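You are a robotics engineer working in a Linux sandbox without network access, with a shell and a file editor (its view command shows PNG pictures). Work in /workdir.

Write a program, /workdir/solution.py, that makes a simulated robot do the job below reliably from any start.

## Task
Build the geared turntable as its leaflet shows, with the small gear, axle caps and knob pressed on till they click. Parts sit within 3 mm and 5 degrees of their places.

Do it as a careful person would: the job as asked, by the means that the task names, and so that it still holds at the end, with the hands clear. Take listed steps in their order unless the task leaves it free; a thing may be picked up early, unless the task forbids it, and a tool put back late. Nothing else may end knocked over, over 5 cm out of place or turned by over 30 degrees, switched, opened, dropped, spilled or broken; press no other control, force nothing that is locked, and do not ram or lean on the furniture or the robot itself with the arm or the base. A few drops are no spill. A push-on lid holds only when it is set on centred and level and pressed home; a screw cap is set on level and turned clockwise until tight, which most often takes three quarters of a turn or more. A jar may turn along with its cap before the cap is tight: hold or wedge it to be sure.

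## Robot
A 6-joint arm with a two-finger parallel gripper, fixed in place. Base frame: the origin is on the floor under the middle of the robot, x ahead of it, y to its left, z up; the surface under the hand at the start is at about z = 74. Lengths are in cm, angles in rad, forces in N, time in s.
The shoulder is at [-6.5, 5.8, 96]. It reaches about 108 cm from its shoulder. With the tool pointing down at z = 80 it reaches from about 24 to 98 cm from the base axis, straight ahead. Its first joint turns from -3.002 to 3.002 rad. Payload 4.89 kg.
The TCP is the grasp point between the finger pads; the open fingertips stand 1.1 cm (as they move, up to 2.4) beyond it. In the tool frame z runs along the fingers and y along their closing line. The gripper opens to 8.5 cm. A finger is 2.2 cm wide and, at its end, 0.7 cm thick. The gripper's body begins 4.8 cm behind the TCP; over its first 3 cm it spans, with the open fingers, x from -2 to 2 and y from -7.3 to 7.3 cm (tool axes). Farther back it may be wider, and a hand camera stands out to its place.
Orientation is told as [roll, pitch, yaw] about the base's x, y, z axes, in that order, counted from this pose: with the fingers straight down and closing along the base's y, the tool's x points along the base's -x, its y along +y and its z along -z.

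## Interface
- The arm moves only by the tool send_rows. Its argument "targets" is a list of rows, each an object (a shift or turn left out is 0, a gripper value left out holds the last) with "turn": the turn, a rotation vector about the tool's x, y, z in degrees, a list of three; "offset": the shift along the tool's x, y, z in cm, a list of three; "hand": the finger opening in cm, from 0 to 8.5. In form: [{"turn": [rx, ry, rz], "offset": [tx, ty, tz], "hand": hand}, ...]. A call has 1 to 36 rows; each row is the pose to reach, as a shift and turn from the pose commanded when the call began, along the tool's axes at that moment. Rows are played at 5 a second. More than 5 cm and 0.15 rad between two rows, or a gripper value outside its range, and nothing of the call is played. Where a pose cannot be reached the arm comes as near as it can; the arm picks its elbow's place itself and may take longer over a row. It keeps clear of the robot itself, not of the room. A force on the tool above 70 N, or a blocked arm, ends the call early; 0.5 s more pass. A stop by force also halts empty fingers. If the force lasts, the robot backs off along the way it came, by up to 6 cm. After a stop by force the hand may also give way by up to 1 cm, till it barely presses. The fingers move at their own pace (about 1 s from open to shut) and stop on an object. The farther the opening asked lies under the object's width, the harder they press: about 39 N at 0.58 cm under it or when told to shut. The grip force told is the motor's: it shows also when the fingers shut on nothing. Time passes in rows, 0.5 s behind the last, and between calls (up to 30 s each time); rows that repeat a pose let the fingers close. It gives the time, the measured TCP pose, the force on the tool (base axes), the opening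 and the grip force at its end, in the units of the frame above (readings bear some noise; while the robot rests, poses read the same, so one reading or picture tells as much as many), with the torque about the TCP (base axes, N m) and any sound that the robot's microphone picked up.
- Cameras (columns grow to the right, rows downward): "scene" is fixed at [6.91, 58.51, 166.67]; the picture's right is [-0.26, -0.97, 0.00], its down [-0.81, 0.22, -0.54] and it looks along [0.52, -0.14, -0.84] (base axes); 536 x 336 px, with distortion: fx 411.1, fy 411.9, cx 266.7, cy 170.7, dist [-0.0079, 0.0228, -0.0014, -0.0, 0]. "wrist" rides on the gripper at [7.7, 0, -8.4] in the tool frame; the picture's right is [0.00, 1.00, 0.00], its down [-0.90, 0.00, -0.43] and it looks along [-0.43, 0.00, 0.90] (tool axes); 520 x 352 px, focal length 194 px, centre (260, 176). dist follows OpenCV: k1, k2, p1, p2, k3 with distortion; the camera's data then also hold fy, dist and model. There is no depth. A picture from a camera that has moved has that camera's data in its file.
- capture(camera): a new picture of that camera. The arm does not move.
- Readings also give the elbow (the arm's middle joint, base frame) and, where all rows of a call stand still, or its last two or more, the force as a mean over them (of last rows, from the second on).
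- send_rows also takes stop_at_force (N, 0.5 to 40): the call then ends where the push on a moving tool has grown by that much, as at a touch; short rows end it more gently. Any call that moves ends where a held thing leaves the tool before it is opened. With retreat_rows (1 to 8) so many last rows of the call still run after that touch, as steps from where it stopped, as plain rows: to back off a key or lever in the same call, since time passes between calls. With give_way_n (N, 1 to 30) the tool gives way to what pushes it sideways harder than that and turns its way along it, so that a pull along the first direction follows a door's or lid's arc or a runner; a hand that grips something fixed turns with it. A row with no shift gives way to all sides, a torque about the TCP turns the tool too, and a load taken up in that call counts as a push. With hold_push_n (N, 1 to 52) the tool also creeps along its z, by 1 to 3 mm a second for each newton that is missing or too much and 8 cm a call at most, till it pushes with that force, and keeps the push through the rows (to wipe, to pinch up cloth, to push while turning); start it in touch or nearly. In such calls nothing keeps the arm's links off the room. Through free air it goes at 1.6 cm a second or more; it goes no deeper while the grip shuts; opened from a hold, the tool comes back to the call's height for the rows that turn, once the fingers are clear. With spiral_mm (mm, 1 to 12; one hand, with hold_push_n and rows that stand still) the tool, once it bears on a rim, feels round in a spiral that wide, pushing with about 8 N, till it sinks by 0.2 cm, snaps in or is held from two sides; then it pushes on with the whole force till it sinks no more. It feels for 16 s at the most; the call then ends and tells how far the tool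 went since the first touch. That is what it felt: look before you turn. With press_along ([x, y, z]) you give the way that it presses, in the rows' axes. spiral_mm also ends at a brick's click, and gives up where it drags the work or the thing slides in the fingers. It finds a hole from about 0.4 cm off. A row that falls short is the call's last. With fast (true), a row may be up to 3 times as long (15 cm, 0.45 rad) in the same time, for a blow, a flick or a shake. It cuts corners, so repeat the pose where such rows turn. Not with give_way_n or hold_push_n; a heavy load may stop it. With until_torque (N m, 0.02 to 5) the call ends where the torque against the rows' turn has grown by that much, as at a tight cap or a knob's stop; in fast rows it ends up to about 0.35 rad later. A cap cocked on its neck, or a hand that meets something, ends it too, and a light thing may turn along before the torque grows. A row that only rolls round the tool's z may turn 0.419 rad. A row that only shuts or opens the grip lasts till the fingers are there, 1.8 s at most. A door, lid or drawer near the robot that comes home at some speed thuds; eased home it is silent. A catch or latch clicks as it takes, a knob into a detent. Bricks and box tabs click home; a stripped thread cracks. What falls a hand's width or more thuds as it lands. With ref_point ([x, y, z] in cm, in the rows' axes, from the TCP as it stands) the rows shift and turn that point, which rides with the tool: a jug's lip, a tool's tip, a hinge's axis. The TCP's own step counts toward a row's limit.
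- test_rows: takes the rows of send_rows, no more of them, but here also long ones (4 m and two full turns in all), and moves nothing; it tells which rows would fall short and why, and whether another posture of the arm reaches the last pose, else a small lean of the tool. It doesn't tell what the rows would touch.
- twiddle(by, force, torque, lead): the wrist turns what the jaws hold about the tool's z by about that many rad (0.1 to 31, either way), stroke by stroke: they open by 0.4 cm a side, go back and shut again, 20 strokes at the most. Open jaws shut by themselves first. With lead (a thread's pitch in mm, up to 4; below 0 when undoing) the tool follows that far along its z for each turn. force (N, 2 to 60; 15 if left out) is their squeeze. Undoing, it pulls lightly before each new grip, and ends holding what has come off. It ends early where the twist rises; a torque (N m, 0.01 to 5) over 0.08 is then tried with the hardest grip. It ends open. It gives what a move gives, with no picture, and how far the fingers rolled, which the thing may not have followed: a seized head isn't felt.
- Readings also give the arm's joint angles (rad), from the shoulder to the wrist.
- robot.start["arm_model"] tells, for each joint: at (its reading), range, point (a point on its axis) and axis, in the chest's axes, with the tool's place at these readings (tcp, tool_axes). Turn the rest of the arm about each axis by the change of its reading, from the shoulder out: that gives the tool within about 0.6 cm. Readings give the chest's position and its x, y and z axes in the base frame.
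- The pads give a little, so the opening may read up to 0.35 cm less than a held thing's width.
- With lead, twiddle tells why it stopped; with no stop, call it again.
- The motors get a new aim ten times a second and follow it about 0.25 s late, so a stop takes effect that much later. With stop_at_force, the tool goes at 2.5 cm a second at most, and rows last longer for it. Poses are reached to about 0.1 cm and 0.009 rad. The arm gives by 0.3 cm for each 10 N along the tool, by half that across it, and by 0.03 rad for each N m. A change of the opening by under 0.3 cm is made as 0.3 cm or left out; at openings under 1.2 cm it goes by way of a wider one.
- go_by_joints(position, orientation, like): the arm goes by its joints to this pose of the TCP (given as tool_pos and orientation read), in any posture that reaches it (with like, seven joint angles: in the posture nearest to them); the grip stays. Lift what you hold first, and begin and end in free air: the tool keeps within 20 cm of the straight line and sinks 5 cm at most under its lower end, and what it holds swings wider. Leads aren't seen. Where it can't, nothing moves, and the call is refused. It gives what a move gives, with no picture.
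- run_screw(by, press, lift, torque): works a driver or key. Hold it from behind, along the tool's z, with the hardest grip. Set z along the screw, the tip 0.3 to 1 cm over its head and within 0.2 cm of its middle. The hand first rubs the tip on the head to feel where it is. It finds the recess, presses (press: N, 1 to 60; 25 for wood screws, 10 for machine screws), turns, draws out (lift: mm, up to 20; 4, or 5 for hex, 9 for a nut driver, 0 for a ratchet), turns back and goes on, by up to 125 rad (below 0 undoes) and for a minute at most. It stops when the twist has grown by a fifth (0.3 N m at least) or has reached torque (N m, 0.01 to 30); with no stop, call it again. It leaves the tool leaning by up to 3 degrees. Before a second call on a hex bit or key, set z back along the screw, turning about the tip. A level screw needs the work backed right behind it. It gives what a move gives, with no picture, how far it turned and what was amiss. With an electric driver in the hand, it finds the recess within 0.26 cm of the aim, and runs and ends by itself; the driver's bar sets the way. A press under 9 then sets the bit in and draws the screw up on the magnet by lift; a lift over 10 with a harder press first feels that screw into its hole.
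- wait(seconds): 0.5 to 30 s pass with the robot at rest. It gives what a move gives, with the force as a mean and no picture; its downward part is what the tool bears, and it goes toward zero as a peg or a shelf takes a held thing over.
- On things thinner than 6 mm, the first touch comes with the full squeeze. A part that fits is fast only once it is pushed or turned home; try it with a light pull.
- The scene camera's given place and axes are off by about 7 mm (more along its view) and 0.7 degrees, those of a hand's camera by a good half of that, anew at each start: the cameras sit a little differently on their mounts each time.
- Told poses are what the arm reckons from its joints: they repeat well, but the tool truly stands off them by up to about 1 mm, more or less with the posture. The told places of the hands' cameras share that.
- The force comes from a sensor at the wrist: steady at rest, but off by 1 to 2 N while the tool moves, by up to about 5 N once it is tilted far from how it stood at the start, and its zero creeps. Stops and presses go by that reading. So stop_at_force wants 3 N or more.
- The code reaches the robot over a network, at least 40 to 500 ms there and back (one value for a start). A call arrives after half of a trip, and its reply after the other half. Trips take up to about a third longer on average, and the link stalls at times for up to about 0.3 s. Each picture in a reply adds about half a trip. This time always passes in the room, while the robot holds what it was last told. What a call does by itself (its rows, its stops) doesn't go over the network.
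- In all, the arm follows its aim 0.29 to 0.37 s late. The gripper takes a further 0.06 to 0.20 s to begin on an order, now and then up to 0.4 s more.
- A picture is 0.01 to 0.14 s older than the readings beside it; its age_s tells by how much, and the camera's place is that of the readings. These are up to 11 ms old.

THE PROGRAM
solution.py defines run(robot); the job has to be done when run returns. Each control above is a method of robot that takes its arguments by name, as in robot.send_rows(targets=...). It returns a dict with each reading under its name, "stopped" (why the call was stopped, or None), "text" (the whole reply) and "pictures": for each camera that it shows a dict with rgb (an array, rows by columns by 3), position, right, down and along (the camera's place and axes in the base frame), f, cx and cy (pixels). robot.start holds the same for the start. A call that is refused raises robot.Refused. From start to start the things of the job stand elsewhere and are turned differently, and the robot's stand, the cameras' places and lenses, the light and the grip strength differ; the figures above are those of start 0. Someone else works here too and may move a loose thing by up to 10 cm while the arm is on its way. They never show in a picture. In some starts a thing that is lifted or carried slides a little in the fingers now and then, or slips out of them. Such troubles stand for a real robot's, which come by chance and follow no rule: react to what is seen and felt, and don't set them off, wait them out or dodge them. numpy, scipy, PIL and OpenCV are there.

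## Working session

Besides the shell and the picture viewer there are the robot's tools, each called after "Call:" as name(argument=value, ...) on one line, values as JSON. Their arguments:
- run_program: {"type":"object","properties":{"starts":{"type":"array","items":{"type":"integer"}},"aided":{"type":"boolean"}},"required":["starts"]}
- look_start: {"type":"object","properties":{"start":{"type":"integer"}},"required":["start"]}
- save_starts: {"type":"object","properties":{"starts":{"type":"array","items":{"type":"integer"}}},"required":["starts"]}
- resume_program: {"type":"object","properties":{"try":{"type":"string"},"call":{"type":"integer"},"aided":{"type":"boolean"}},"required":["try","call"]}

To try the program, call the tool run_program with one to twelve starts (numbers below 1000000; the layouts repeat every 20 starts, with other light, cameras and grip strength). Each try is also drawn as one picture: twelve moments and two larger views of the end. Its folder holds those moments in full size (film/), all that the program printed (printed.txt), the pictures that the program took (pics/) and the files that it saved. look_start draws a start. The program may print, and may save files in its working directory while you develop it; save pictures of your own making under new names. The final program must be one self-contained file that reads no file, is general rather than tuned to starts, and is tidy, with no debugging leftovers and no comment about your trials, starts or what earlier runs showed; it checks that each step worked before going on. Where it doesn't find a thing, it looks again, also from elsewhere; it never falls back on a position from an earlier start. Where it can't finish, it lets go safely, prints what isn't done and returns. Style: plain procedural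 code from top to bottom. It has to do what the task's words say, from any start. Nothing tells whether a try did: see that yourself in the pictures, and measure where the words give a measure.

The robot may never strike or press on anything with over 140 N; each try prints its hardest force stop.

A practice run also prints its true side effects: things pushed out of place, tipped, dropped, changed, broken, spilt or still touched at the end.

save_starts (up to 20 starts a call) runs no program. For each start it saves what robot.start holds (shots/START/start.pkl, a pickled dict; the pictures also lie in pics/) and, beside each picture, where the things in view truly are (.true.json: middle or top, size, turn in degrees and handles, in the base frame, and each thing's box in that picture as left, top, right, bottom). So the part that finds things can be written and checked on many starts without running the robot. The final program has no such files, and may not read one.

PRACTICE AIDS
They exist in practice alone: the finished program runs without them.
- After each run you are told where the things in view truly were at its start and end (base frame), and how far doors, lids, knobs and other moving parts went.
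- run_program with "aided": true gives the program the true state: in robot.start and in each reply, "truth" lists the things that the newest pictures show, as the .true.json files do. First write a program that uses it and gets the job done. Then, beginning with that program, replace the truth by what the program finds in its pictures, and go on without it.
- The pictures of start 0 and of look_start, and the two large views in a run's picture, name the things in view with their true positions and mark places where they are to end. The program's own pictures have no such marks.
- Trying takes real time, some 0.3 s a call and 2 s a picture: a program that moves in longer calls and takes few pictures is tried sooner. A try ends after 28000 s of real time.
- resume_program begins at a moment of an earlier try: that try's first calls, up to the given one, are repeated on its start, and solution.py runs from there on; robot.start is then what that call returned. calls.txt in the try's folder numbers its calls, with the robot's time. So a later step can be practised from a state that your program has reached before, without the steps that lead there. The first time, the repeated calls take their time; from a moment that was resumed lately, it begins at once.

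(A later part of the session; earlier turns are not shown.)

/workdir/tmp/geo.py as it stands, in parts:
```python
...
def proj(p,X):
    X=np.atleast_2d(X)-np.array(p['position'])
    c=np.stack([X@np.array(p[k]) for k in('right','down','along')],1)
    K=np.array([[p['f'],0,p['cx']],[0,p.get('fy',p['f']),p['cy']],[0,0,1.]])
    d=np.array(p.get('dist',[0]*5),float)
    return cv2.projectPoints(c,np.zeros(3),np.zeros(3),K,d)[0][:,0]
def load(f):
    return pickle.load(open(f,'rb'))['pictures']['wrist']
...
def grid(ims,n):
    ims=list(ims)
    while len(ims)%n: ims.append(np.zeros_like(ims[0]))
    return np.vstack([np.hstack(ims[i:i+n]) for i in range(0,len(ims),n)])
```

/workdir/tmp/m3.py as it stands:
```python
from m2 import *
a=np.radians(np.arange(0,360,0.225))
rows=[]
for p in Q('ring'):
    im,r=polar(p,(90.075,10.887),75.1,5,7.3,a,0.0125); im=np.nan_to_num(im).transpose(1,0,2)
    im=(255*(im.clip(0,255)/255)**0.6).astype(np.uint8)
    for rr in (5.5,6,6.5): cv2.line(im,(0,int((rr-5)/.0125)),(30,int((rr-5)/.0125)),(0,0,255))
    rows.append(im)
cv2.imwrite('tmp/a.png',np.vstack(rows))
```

View /workdir/tmp/a.png

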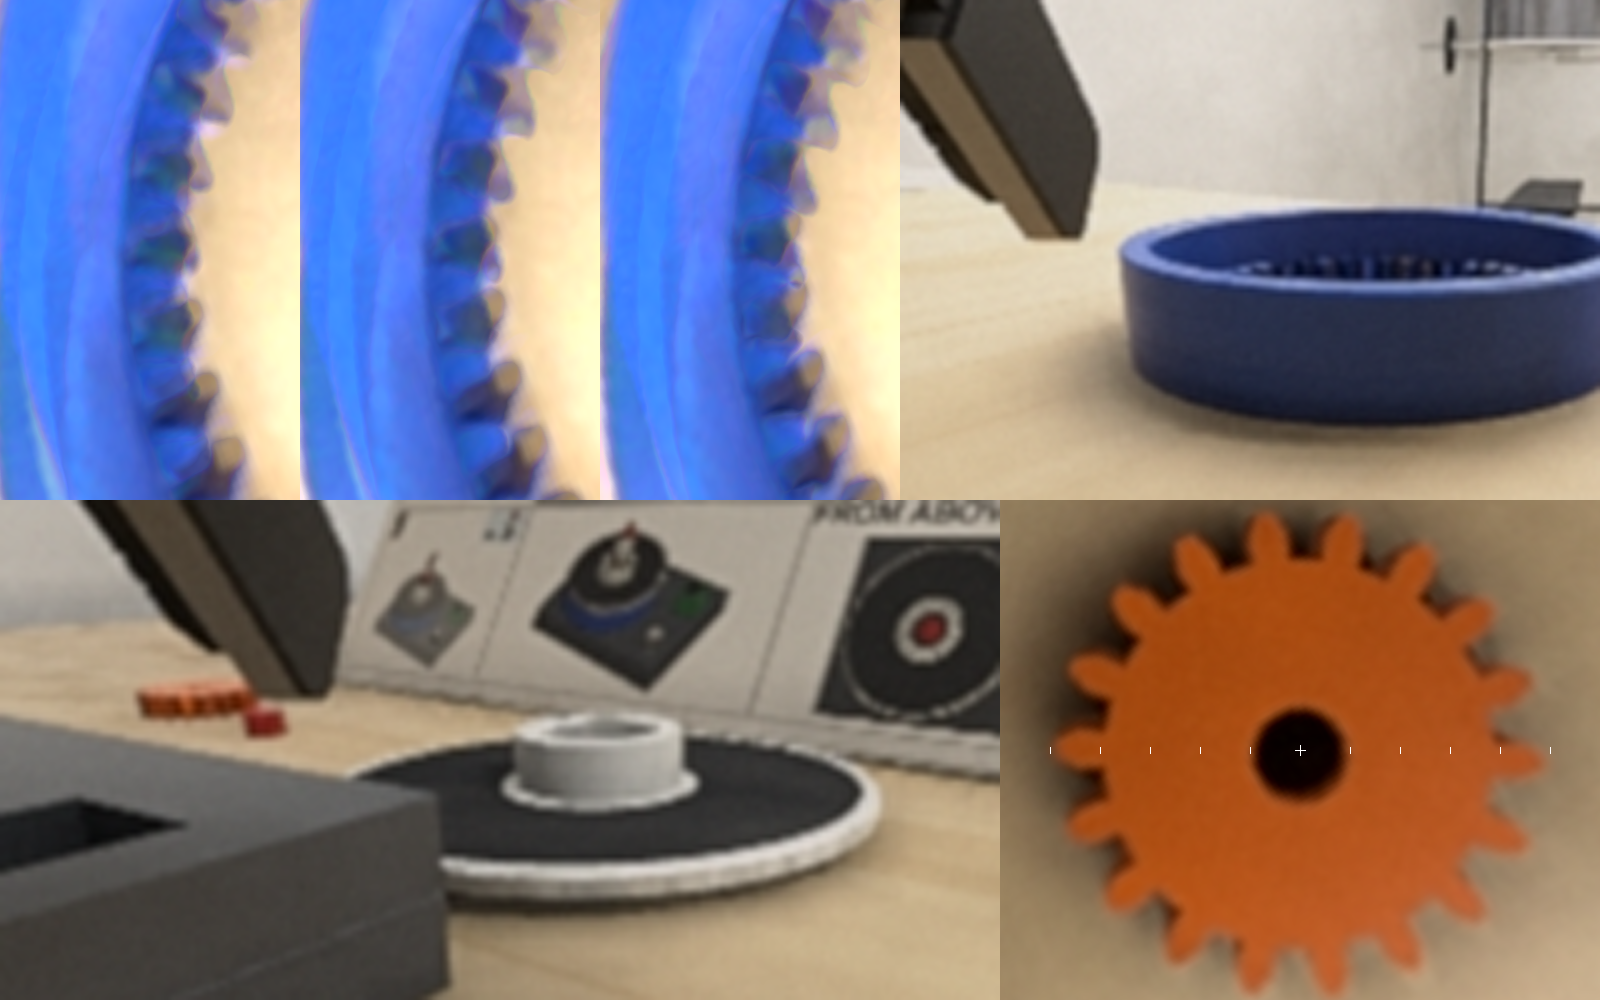

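Call:
run_program(starts=[1,2,3,4,7,11,13,17], aided=true)

```text
start 1: the program ran to its end; ended at 31 s after 20 calls; force stops 0; side effects: none; picture: runs/007_start1/film.png
truly, at the start (base frame, cm): turntable base middle [62.3, 25.8, 76.8], turned 101.0 degrees; battery middle [97.3, 29.9, 76.0], turned -157.0 degrees; axle bearing middle [45.7, 73.8, 74.3], turned 34.0 degrees; planet gear middle [65.9, 49.1, 74.5], turned 127.0 degrees; axle bearing middle [38.1, 44.4, 74.3], turned -132.0 degrees; planet gear middle [42.8, 57.2, 74.5], turned 53.0 degrees; axle bearing middle [43.9, 45.9, 74.3], turned 120.0 degrees; planet gear middle [49.5, 67.7, 74.5], turned -154.0 degrees; ring gear middle [82.9, 2.4, 75.5], turned 15.0 degrees; platter middle [80.8, 41.1, 75.3], turned -135.0 degrees; model rocket middle [64.0, 64.6, 78.2], turned 10.0 degrees; axle cap middle [31.5, 33.0, 74.5], turned -44.0 degrees; axle cap middle [52.8, 62.1, 74.5], turned 58.0 degrees; axle cap middle [47.4, 54.4, 74.5], turned 146.0 degrees; small gear middle [70.3, 54.5, 75.0], turned -120.0 degrees; speed knob middle [71.3, 9.3, 74.9], turned 88.0 degrees
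truly, at the end (base frame, cm): turntable base middle [62.3, 25.8, 76.8], turned 101.0 degrees; battery middle [97.3, 29.9, 76.0], turned -157.0 degrees; axle bearing middle [45.7, 73.8, 74.3], turned 34.0 degrees; axle bearing middle [38.1, 44.4, 74.3], turned -132.0 degrees; planet gear middle [42.8, 57.2, 74.5], turned 53.0 degrees; axle bearing middle [43.9, 45.9, 74.3], turned 120.0 degrees; planet gear middle [49.5, 67.7, 74.5], turned -154.0 degrees; ring gear middle [82.9, 2.4, 75.5], turned 15.0 degrees; platter middle [80.8, 41.1, 75.3], turned -135.0 degrees; model rocket middle [64.0, 64.6, 78.2], turned 10.0 degrees; axle cap middle [31.5, 33.0, 74.5], turned -44.0 degrees; axle cap middle [52.8, 62.1, 74.5], turned 58.0 degrees; axle cap middle [47.4, 54.4, 74.5], turned 146.0 degrees; small gear middle [70.3, 54.5, 75.0], turned -120.0 degrees; speed knob middle [71.3, 9.3, 74.9], turned 88.0 degrees
[63.39, 24.3, 99.99]

start 2: the program ran to its end; ended at 32 s after 20 calls; force stops 0; side effects: none; picture: runs/007_start2/film.png
truly, at the start (base frame, cm): turntable base middle [68.3, 1.5, 76.8], turned -91.0 degrees; battery middle [51.7, -8.1, 76.0], turned 86.0 degrees; axle bearing middle [76.2, 22.5, 74.3], turned 128.0 degrees; planet gear middle [76.8, 30.5, 74.5], turned 28.0 degrees; axle bearing middle [88.0, 30.2, 74.3], turned -179.0 degrees; planet gear middle [80.4, 43.6, 74.5], turned 42.0 degrees; axle bearing middle [66.6, 35.0, 74.3], turned 64.0 degrees; planet gear middle [50.3, 20.0, 74.5], turned -86.0 degrees; ring gear middle [66.3, -28.9, 75.5], turned -80.0 degrees; platter middle [87.9, -4.1, 75.3], turned 15.0 degrees; model rocket middle [88.6, 23.9, 78.2], turned -84.0 degrees; axle cap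 middle [64.3, 27.3, 74.5], turned 57.0 degrees; axle cap middle [57.3, 20.3, 74.5], turned -91.0 degrees; axle cap middle [53.1, 9.2, 74.5], turned -137.0 degrees; small gear middle [91.2, 9.2, 75.0], turned -63.0 degrees; speed knob middle [59.4, -16.3, 74.9], turned 166.0 degrees
truly, at the end (base frame, cm): turntable base middle [68.3, 1.5, 76.8], turned -91.0 degrees; battery middle [51.7, -8.1, 76.0], turned 86.0 degrees; axle bearing middle [76.2, 22.5, 74.3], turned 128.0 degrees; planet gear middle [76.8, 30.5, 74.5], turned 28.0 degrees; axle bearing middle [88.0, 30.2, 74.3], turned -179.0 degrees; planet gear middle [80.4, 43.6, 74.5], turned 42.0 degrees; axle bearing middle [66.6, 35.0, 74.3], turned 64.0 degrees; planet gear middle [50.3, 20.0, 74.5], turned -86.0 degrees; ring gear middle [66.3, -28.9, 75.5], turned -80.0 degrees; platter middle [87.9, -4.1, 75.3], turned 15.0 degrees; model rocket middle [88.6, 23.9, 78.2], turned -84.0 degrees; axle cap middle [64.3, 27.3, 74.5], turned 57.0 degrees; axle cap middle [57.3, 20.3, 74.5], turned -91.0 degrees; axle cap middle [53.1, 9.2, 74.5], turned -137.0 degrees; small gear middle [91.2, 9.2, 75.0], turned -63.0 degrees; speed knob middle [59.4, -16.3, 74.9], turned 166.0 degrees
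[69.33, 6.73, 99.97]

start 3: the program ran to its end; ended at 34 s after 20 calls; force stops 0; side effects: none; picture: runs/007_start3/film.png
truly, at the start (base frame, cm): turntable base middle [44.9, 36.3, 76.8], turned -129.0 degrees; battery middle [71.3, 12.1, 76.0], turned -113.0 degrees; axle bearing middle [26.0, 40.8, 74.3], turned -79.0 degrees; planet gear middle [54.0, 52.6, 74.5], turned 45.0 degrees; axle bearing middle [64.2, 30.7, 74.3], turned 134.0 degrees; planet gear middle [40.2, 58.0, 74.5], turned -66.0 degrees; axle bearing middle [32.1, 73.8, 74.3], turned 27.0 degrees; planet gear middle [38.0, 68.2, 74.5], turned 142.0 degrees; ring gear middle [94.2, 25.7, 75.5], turned 61.0 degrees; platter middle [76.7, 40.4, 75.3], turned 130.0 degrees; model rocket middle [55.4, 23.3, 78.2], turned 120.0 degrees; axle cap middle [54.3, 71.2, 74.5], turned -7.0 degrees; axle cap middle [28.3, 30.2, 74.5], turned -156.0 degrees; axle cap middle [20.9, 45.5, 74.5], turned 77.0 degrees; small gear middle [35.3, 52.9, 75.0], turned 105.0 degrees
truly, at the end (base frame, cm): turntable base middle [44.9, 36.3, 76.8], turned -129.0 degrees; axle bearing middle [26.0, 40.8, 74.3], turned -79.0 degrees; planet gear middle [54.0, 52.6, 74.5], turned 45.0 degrees; axle bearing middle [64.2, 30.7, 74.3], turned 134.0 degrees; planet gear middle [40.2, 58.0, 74.5], turned -66.0 degrees; axle bearing middle [32.1, 73.8, 74.3], turned 27.0 degrees; planet gear middle [38.0, 68.2, 74.5], turned 142.0 degrees; platter middle [76.7, 40.4, 75.3], turned 130.0 degrees; model rocket middle [55.4, 23.3, 78.2], turned 120.0 degrees; axle cap middle [54.3, 71.2, 74.5], turned -7.0 degrees; axle cap middle [28.3, 30.2, 74.5], turned -156.0 degrees; axle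 cap middle [20.9, 45.5, 74.5], turned 77.0 degrees; small gear middle [35.3, 52.9, 75.0], turned 105.0 degrees
[46.77, 40.98, 100.03]

start 4: the program ran to its end; ended at 33 s after 20 calls; force stops 0; side effects: none; picture: runs/007_start4/film.png
truly, at the start (base frame, cm): turntable base middle [60.0, 27.1, 76.8], turned -91.0 degrees; battery middle [74.6, 0.6, 76.0], turned -51.0 degrees; axle bearing middle [51.4, 11.6, 74.3], turned 91.0 degrees; planet gear middle [68.8, 59.4, 74.5], turned -78.0 degrees; axle bearing middle [86.6, 43.9, 74.3], turned -31.0 degrees; planet gear middle [75.4, 37.3, 74.5], turned -159.0 degrees; axle bearing middle [61.1, 44.8, 74.3], turned 87.0 degrees; planet gear middle [57.8, 50.5, 74.5], turned 95.0 degrees; ring gear middle [50.9, -15.0, 75.5], turned -149.0 degrees; platter middle [78.8, 18.4, 75.3], turned -103.0 degrees; model rocket middle [44.4, 52.6, 78.2], turned -52.0 degrees; axle cap middle [80.9, 60.4, 74.5], turned -32.0 degrees; axle cap middle [64.5, 51.7, 74.5], turned 20.0 degrees; axle cap middle [37.9, 56.4, 74.5], turned 68.0 degrees; small gear middle [69.7, 47.3, 75.0], turned -67.0 degrees; speed knob middle [64.6, 10.3, 74.9], turned 44.0 degrees
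truly, at the end (base frame, cm): turntable base middle [60.0, 27.1, 76.8], turned -91.0 degrees; battery middle [74.6, 0.6, 76.0], turned -51.0 degrees; axle bearing middle [51.4, 11.6, 74.3], turned 91.0 degrees; planet gear middle [68.8, 59.4, 74.5], turned -78.0 degrees; axle bearing middle [86.6, 43.9, 74.3], turned -31.0 degrees; planet gear middle [75.4, 37.3, 74.5], turned -159.0 degrees; axle bearing middle [61.1, 44.8, 74.3], turned 87.0 degrees; planet gear middle [57.8, 50.5, 74.5], turned 95.0 degrees; ring gear middle [50.9, -15.0, 75.5], turned -149.0 degrees; platter middle [78.8, 18.4, 75.3], turned -103.0 degrees; model rocket middle [44.4, 52.6, 78.2], turned -52.0 degrees; axle cap middle [80.9, 60.4, 74.5], turned -32.0 degrees; axle cap middle [64.5, 51.7, 74.5], turned 20.0 degrees; axle cap middle [37.9, 56.4, 74.5], turned 68.0 degrees; small gear middle [69.7, 47.3, 75.0], turned -67.0 degrees; speed knob middle [64.6, 10.3, 74.9], turned 44.0 degrees
[60.22, 32.6, 100.03]

start 7: the program ran to its end; ended at 36 s after 20 calls; force stops 0; side effects: none; picture: runs/007_start7/film.png
truly, at the start (base frame, cm): turntable base middle [47.1, 46.8, 76.8], turned -49.0 degrees; battery middle [59.0, 34.2, 76.0], turned -31.0 degrees; axle bearing middle [28.5, 79.9, 74.3], turned 51.0 degrees; planet gear middle [66.1, 65.5, 74.5], turned -44.0 degrees; axle bearing middle [21.3, 49.0, 74.3], turned -45.0 degrees; planet gear middle [30.7, 58.5, 74.5], turned 28.0 degrees; axle bearing middle [58.3, 63.5, 74.3], turned -101.0 degrees; planet gear middle [13.5, 76.4, 74.5], turned -156.0 degrees; ring gear middle [78.6, 26.0, 75.5], turned 140.0 degrees; platter middle [72.3, 48.9, 75.3], turned -57.0 degrees; model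 rocket middle [18.6, 57.0, 78.2], turned 38.0 degrees; axle cap middle [27.1, 71.8, 74.5], turned 179.0 degrees; axle cap middle [28.6, 46.5, 74.5], turned 27.0 degrees; axle cap middle [18.1, 70.3, 74.5], turned 148.0 degrees; small gear middle [58.0, 53.9, 75.0], turned 48.0 degrees; speed knob middle [55.2, 25.8, 74.9], turned 145.0 degrees
truly, at the end (base frame, cm): turntable base middle [47.1, 46.8, 76.8], turned -49.0 degrees; battery middle [59.0, 34.2, 76.0], turned -31.0 degrees; axle bearing middle [28.5, 79.9, 74.3], turned 51.0 degrees; planet gear middle [66.1, 65.5, 74.5], turned -44.0 degrees; axle bearing middle [21.3, 49.0, 74.3], turned -45.0 degrees; planet gear middle [30.7, 58.5, 74.5], turned 28.0 degrees; axle bearing middle [58.3, 63.5, 74.3], turned -101.0 degrees; planet gear middle [13.5, 76.4, 74.5], turned -156.0 degrees; ring gear middle [78.6, 26.0, 75.5], turned 140.0 degrees; platter middle [72.3, 48.9, 75.3], turned -57.0 degrees; model rocket middle [18.6, 57.0, 78.2], turned 38.0 degrees; axle cap middle [27.1, 71.8, 74.5], turned 179.0 degrees; axle cap middle [28.6, 46.5, 74.5], turned 27.0 degrees; axle cap middle [18.1, 70.3, 74.5], turned 148.0 degrees; small gear middle [58.0, 53.9, 75.0], turned 48.0 degrees; speed knob middle [55.2, 25.8, 74.9], turned 145.0 degrees
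[44.13, 51.39, 99.9]

start 11: the program ran to its end; ended at 33 s after 20 calls; force stops 0; side effects: none; picture: runs/007_start11/film.png
truly, at the start (base frame, cm): turntable base middle [62.9, 22.6, 76.8], turned -136.0 degrees; battery middle [63.7, 5.2, 76.0], turned -52.0 degrees; axle bearing middle [55.3, 59.7, 74.3], turned -48.0 degrees; planet gear middle [39.7, 37.9, 74.5], turned -179.0 degrees; axle bearing middle [60.5, 43.9, 74.3], turned -21.0 degrees; planet gear middle [51.6, 48.7, 74.5], turned 161.0 degrees; axle bearing middle [48.3, 32.3, 74.3], turned -36.0 degrees; planet gear middle [28.4, 56.7, 74.5], turned 55.0 degrees; ring gear middle [93.0, 14.7, 75.5], turned -128.0 degrees; platter middle [84.6, 36.4, 75.3], turned -50.0 degrees; model rocket middle [70.1, 44.3, 78.2], turned -23.0 degrees; axle cap middle [61.8, 39.4, 74.5], turned 45.0 degrees; axle cap middle [49.4, 57.0, 74.5], turned -50.0 degrees; axle cap middle [51.3, 64.3, 74.5], turned 16.0 degrees; small gear middle [36.3, 64.9, 75.0], turned 18.0 degrees; speed knob middle [52.7, 30.9, 74.9], turned -137.0 degrees
truly, at the end (base frame, cm): turntable base middle [62.9, 22.6, 76.8], turned -136.0 degrees; battery middle [63.7, 5.2, 76.0], turned -52.0 degrees; axle bearing middle [55.3, 59.7, 74.3], turned -48.0 degrees; planet gear middle [39.7, 37.9, 74.5], turned -179.0 degrees; axle bearing middle [60.5, 43.9, 74.3], turned -21.0 degrees; planet gear middle [51.6, 48.7, 74.5], turned 161.0 degrees; axle bearing middle [48.3, 32.3, 74.3], turned -36.0 degrees; planet gear middle [28.4, 56.7, 74.5], turned 55.0 degrees; ring gear middle [93.0, 14.7, 75.5], turned -128.0 degrees; platter middle [84.6, 36.4, 75.3], turned -50.0 degrees;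 model rocket middle [70.1, 44.3, 78.2], turned -23.0 degrees; axle cap middle [61.8, 39.4, 74.5], turned 45.0 degrees; axle cap middle [49.4, 57.0, 74.5], turned -50.0 degrees; small gear middle [36.3, 64.9, 75.0], turned 18.0 degrees; speed knob middle [52.7, 30.9, 74.9], turned -137.0 degrees
[65.76, 27.08, 99.99]

start 13: the program ran to its end; ended at 35 s after 20 calls; force stops 0; side effects: none; picture: runs/007_start13/film.png
truly, at the start (base frame, cm): turntable base middle [59.3, -7.4, 76.8], turned 148.0 degrees; battery middle [77.8, -9.4, 76.0], turned 110.0 degrees; axle bearing middle [74.7, 22.3, 74.3], turned 114.0 degrees; planet gear middle [57.0, 15.4, 74.5], turned 106.0 degrees; axle bearing middle [72.0, 17.4, 74.3], turned -18.0 degrees; planet gear middle [94.5, -4.5, 74.5], turned 166.0 degrees; axle bearing middle [88.3, 27.4, 74.3], turned -29.0 degrees; planet gear middle [86.9, 10.4, 74.5], turned 43.0 degrees; ring gear middle [66.6, -39.8, 75.5], turned 17.0 degrees; platter middle [88.5, -25.8, 75.3], turned -101.0 degrees; model rocket middle [75.6, 11.1, 78.2], turned -145.0 degrees; axle cap middle [80.9, 31.6, 74.5], turned -64.0 degrees; axle cap middle [67.6, 12.6, 74.5], turned -145.0 degrees; axle cap middle [95.9, 14.8, 74.5], turned 92.0 degrees; small gear middle [80.3, -0.1, 75.0], turned -124.0 degrees; speed knob middle [76.5, -18.2, 74.9], turned 64.0 degrees
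truly, at the end (base frame, cm): turntable base middle [52.7, -8.0, 76.8], turned 149.0 degrees; battery middle [77.8, -9.4, 76.0], turned 110.0 degrees; axle bearing middle [74.7, 22.3, 74.3], turned 114.0 degrees; planet gear middle [57.0, 15.4, 74.5], turned 106.0 degrees; axle bearing middle [72.0, 17.4, 74.3], turned -18.0 degrees; planet gear middle [94.5, -4.5, 74.5], turned 166.0 degrees; axle bearing middle [88.3, 27.4, 74.3], turned -29.0 degrees; planet gear middle [86.9, 10.4, 74.5], turned 43.0 degrees; ring gear middle [66.6, -39.8, 75.5], turned 17.0 degrees; platter middle [88.5, -25.8, 75.3], turned -101.0 degrees; model rocket middle [75.6, 11.1, 78.2], turned -145.0 degrees; axle cap middle [80.9, 31.6, 74.5], turned -64.0 degrees; axle cap middle [67.6, 12.6, 74.5], turned -145.0 degrees; axle cap middle [95.9, 14.8, 74.5], turned 92.0 degrees; small gear middle [80.3, -0.1, 75.0], turned -124.0 degrees; speed knob middle [76.5, -18.2, 74.9], turned 64.0 degrees
[63.62, -7.8, 99.93]

start 17: the program ran to its end; ended at 27 s after 20 calls; force stops 0; side effects: none; picture: runs/007_start17/film.png
truly, at the start (base frame, cm): turntable base middle [30.0, -50.2, 76.8], turned -21.0 degrees; battery middle [37.5, -70.3, 76.0], turned 69.0 degrees; axle bearing middle [81.4, -39.3, 74.3], turned -19.0 degrees; planet gear middle [77.5, -50.8, 74.5], turned -41.0 degrees; axle bearing middle [48.2, -39.6, 74.3], turned -173.0 degrees; planet gear middle [58.8, -44.6, 74.5], turned -48.0 degrees; axle bearing middle [63.0, -67.4, 74.3], turned -91.0 degrees; planet gear middle [57.9, -55.2, 74.5], turned -4.0 degrees; ring gear middle [12.9, -71.2, 75.5], turned -24.0 degrees; platter middle [51.0, -74.3, 75.3], turned -131.0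 degrees; model rocket middle [74.1, -40.5, 78.2], turned -148.0 degrees; axle cap middle [54.4, -37.5, 74.5], turned -175.0 degrees; axle cap middle [54.5, -49.1, 74.5], turned -161.0 degrees; small gear middle [66.8, -28.2, 75.0], turned -94.0 degrees; speed knob middle [43.3, -41.2, 74.9], turned 31.0 degrees
truly, at the end (base frame, cm): turntable base middle [30.0, -50.2, 76.8], turned -21.0 degrees; battery middle [37.5, -70.3, 76.0], turned 69.0 degrees; planet gear middle [77.5, -50.8, 74.5], turned -41.0 degrees; axle bearing middle [48.2, -39.6, 74.3], turned -173.0 degrees; planet gear middle [58.8, -44.6, 74.5], turned -48.0 degrees; axle bearing middle [63.0, -67.4, 74.3], turned -91.0 degrees; planet gear middle [57.9, -55.2, 74.5], turned -4.0 degrees; ring gear middle [12.9, -71.2, 75.5], turned -24.0 degrees; platter middle [51.0, -74.3, 75.3], turned -131.0 degrees; model rocket middle [74.1, -40.5, 78.2], turned -148.0 degrees; axle cap middle [54.4, -37.5, 74.5], turned -175.0 degrees; small gear middle [66.8, -28.2, 75.0], turned -94.0 degrees; speed knob middle [43.3, -41.2, 74.9], turned 31.0 degrees
[28.64, -49.39, 99.96]
```

```bash
cd /workdir
sed -i 's/astype(np.uint8)$/astype(np.uint8).copy()/' tmp/m3.py; python3 tmp/m3.py; python3 -c "
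import sys; sys.path.insert(0,'/workdir/tmp')
from geo import *
ims=[load(f'runs/007_start{s}/v{k}.pkl')['rgb'][::-1,::-1,::-1] for s,k in [(1,0),(1,1),(1,2),(4,0),(7,8),(11,1),(13,0),(17,0),(17,5)]]
cv2.imwrite('/workdir/tmp/b.png',grid(ims,3))
"
```

```text
(no output)
```

View /workdir/tmp/a.png

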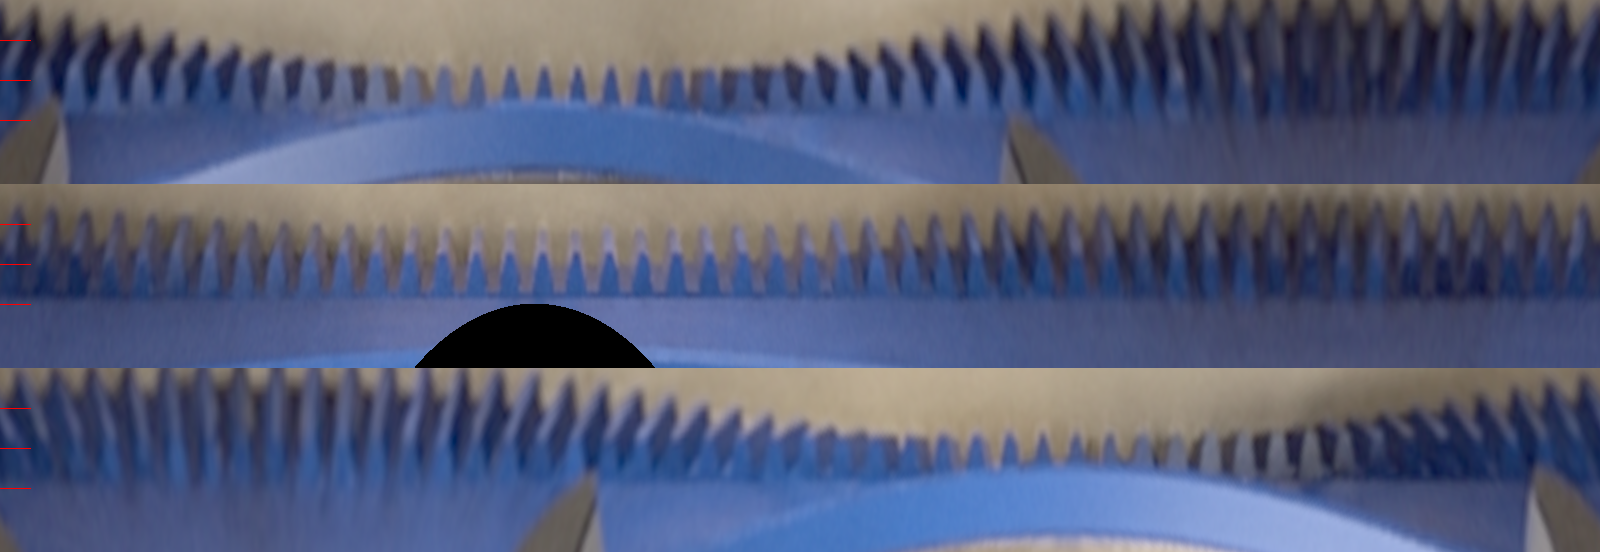

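View /workdir/tmp/b.png

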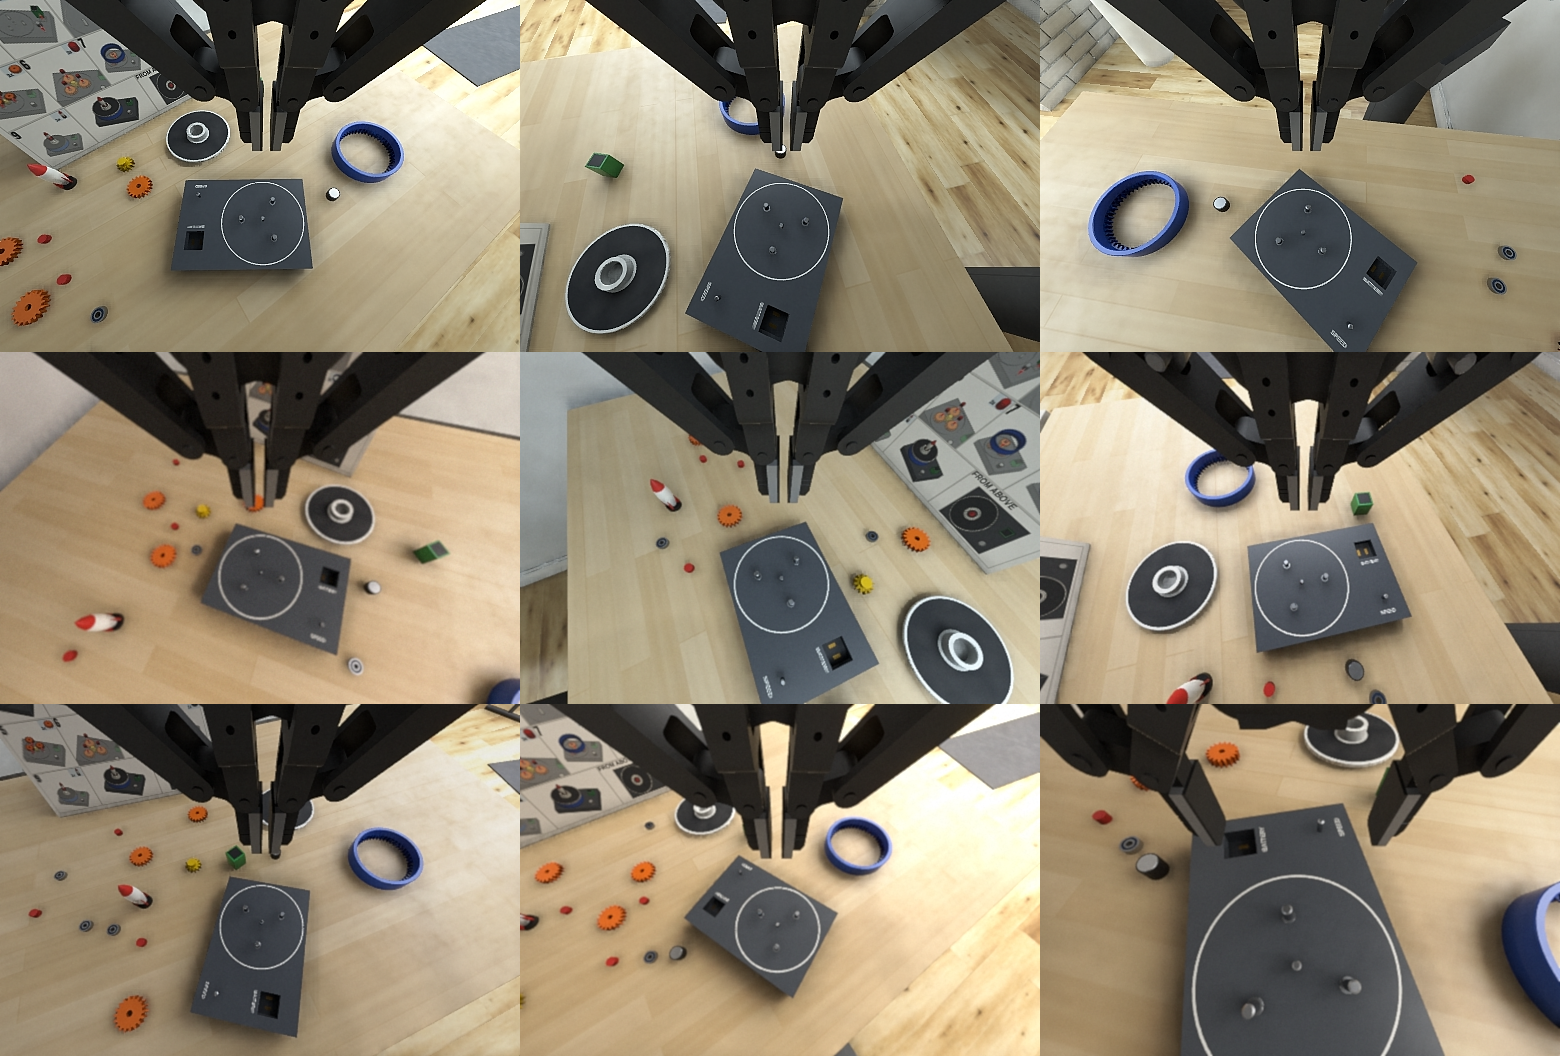

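```bash
cd /workdir
cat > tmp/data.py <<'E'
import sys,glob,json,pickle; sys.path.insert(0,'/workdir/tmp')
from geo import *
def dataset():
    out=[]
    for d in sorted(glob.glob('/workdir/shots/*'),key=lambda s:int(s.split('/')[-1])):
        s=pickle.load(open(d+'/start.pkl','rb'))
        for cam in ('scene','wrist'):
            out.append((f'{d.split("/")[-1]}{cam}',s['pictures'][cam],json.load(open(f'{d}/pics/000_{cam}.true.json'))['things'],8.5 if cam=='wrist' else None))
    for d in sorted(glob.glob('/workdir/runs/007_start*')):
        for k in range(9):
            r=pickle.load(open(f'{d}/v{k}.pkl','rb'))
            out.append((f'{d.split("start")[-1]}v{k}',r['pictures']['wrist'],r['truth'],8.5 if k in(3,4,5,6) else 0.5))
    return out
E
cat > tmp/col.py <<'E'
from data import *
import matplotlib
E
python3 tmp/col.py 2>&1 | tail -1; cat > tmp/col.py <<'E'
from data import *
S={}
for name,p,T,w in dataset():
    im=p['rgb'].astype(np.float32)+6; H,W=im.shape[:2]
    r,g,b=im.transpose(2,0,1); A=np.log(r/g); B=np.log(g/b)
    wood=(A>0.02)&(A<0.3)&(B>0.14)&(B<0.6)&(g>70)&(r<255)
    ref=np.median(im[wood],0); a0,b0=np.median(A[wood]),np.median(B[wood])
    S.setdefault('ref',[]).append([a0,b0,np.log(ref[1])])
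    for t in T:
        c=np.array(t['centre']); top=np.r_[c[:2],t['foot_top_z'][1]]
        pts={'planet gear':[top+[1.2,0,0],top-[1.2,0,0]],'axle cap':[c],'small gear':[top,c-[0,0,.4]],'turntable base':[np.r_[c[:2]+[0,5],77.6]],'platter':[c+[5,0,-.2]],'model rocket':[c],'speed knob':[c],'axle bearing':[c],'battery':[c-[0,0,1]],'ring gear':[c+[6.8,0,0]]}[t['name']]
        if w is None: continue
        for X in pts+[np.r_[c[:2]+[3.5,0],74]]*(t['name']=='axle cap'):
            u,v=proj(p,X)[0]
            if 5<u<W-5 and 5<v<195:
                u,v=int(u),int(v); S.setdefault(t['name'] if X[2]!=74 else 'wood',[]).append([A[v,u]-a0,B[v,u]-b0,np.log(im[v,u,1]/ref[1])])
np.set_printoptions(precision=2,suppress=True,linewidth=200)
for k,v in S.items():
    q=np.percentile(v,[1,10,50,90,99],axis=0); print(f'{k:15s}',len(v),'A',q[:,0],'B',q[:,1],'L',q[:,2])
E
python3 tmp/col.py
```

```text
ModuleNotFoundError: No module named 'matplotlib'Traceback (most recent call last):
  File "/workdir/tmp/col.py", line 11, in <module>
    pts={'planet gear':[top+[1.2,0,0],top-[1.2,0,0]],'axle cap':[c],'small gear':[top,c-[0,0,.4]],'turntable base':[np.r_[c[:2]+[0,5],77.6]],'platter':[c+[5,0,-.2]],'model rocket':[c],'speed knob':[c],'axle bearing':[c],'battery':[c-[0,0,1]],'ring gear':[c+[6.8,0,0]]}[t['name']]
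        ~~~~~~~~~~~~~~~~~~~~~~~~~~~~~~~~~~~~~~~~~~~~~~~~~~~~~~~~~~~~~~~~~~~~~~~~~~~~~~~~~~~~~~~~~~~~~~~~~~~~~~~~~~~~~~~~~~~~~~~~~~~~~~~~~~~~~~~~~~~~~~~~~~~~~~~~~~~~~~~~~~~~~~~~~~~~~~~~~~~~~~~~~~~~~~~~~~~~~~~~~~~~~~~~~~~~~~~~~~~~~~~~~~~~~~~~~~~~~~~~~~~~~~~~~~~~~~~~~~~~^^^^^^^^^^^
KeyError: 'turntable leaflet'
```

```bash
cd /workdir; sed -i "s/\]}\[t\['name'\]\]/]}.get(t['name'],[])/" tmp/col.py; python3 tmp/col.py; python3 -c "
import sys; sys.path.insert(0,'tmp')
from data import *
seen={}
for n,p,T,w in dataset():
    for t in T:
        if t['name'] not in ('planet gear','axle cap','small gear','turntable base','platter','model rocket','speed knob','axle bearing','battery','ring gear'): seen.setdefault((t['name'],tuple(t['centre'])),(n,t['size'],t['yaw'],t['tilt']))
for k,v in seen.items(): print(k,v)
" | head -20
```

```text
ref             112 A [0.06 0.07 0.11 0.16 0.17] B [0.19 0.2  0.22 0.27 0.28] L [4.92 4.98 5.08 5.18 5.24]
axle bearing    81 A [-0.44 -0.18 -0.12 -0.06 -0.01] B [-0.5  -0.35 -0.24 -0.16 -0.07] L [-2.18 -1.44 -0.87 -0.27  0.36]
planet gear     154 A [0.36 0.54 0.58 0.62 0.75] B [0.26 0.5  0.72 1.04 1.59] L [-1.14 -0.57 -0.49 -0.43 -0.36]
axle cap        86 A [0.14 0.42 1.02 1.09 1.14] B [-0.18 -0.16 -0.09  0.03  0.15] L [-1.65 -1.29 -1.15 -0.8  -0.09]
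wood            96 A [-0.08 -0.01  0.01  0.02  0.09] B [-0.18 -0.02  0.01  0.04  0.05] L [-0.88 -0.14 -0.03  0.02  0.06]
battery         25 A [-0.93 -0.81 -0.71 -0.48 -0.18] B [-0.2   0.07  0.44  0.51  0.62] L [-0.91 -0.77 -0.62 -0.37 -0.03]
speed knob      35 A [-0.17 -0.14 -0.13 -0.03  0.03] B [-0.27 -0.26 -0.23 -0.16  0.02] L [-1.76 -1.31 -0.25  0.46  0.5 ]
turntable base  76 A [-0.2  -0.19 -0.17 -0.14 -0.12] B [-0.33 -0.32 -0.3  -0.27 -0.23] L [-0.96 -0.89 -0.77 -0.64 -0.22]
model rocket    20 A [-0.12 -0.09 -0.01  1.01  1.09] B [-0.21 -0.19 -0.14  0.01  0.08] L [-1.52 -1.37 -0.08  0.3   0.33]
small gear      66 A [0.02 0.04 0.06 0.13 0.18] B [0.53 0.83 1.35 2.26 2.49] L [-0.78 -0.5   0.    0.14  0.25]
platter         12 A [-0.17 -0.15 -0.14 -0.13 -0.12] B [-0.3  -0.28 -0.27 -0.24 -0.23] L [-1.14 -1.09 -0.98 -0.75 -0.73]
ring gear       10 A [-0.59 -0.44 -0.23 -0.05 -0.03] B [-0.97 -0.89 -0.55 -0.2  -0.16] L [-1.31 -1.21 -0.76  0.17  0.28]
('turntable leaflet', (89.8, 65.1, 87.3)) ('3v5', [42.0, 19.3, 26.5], -47.0, 0)
```

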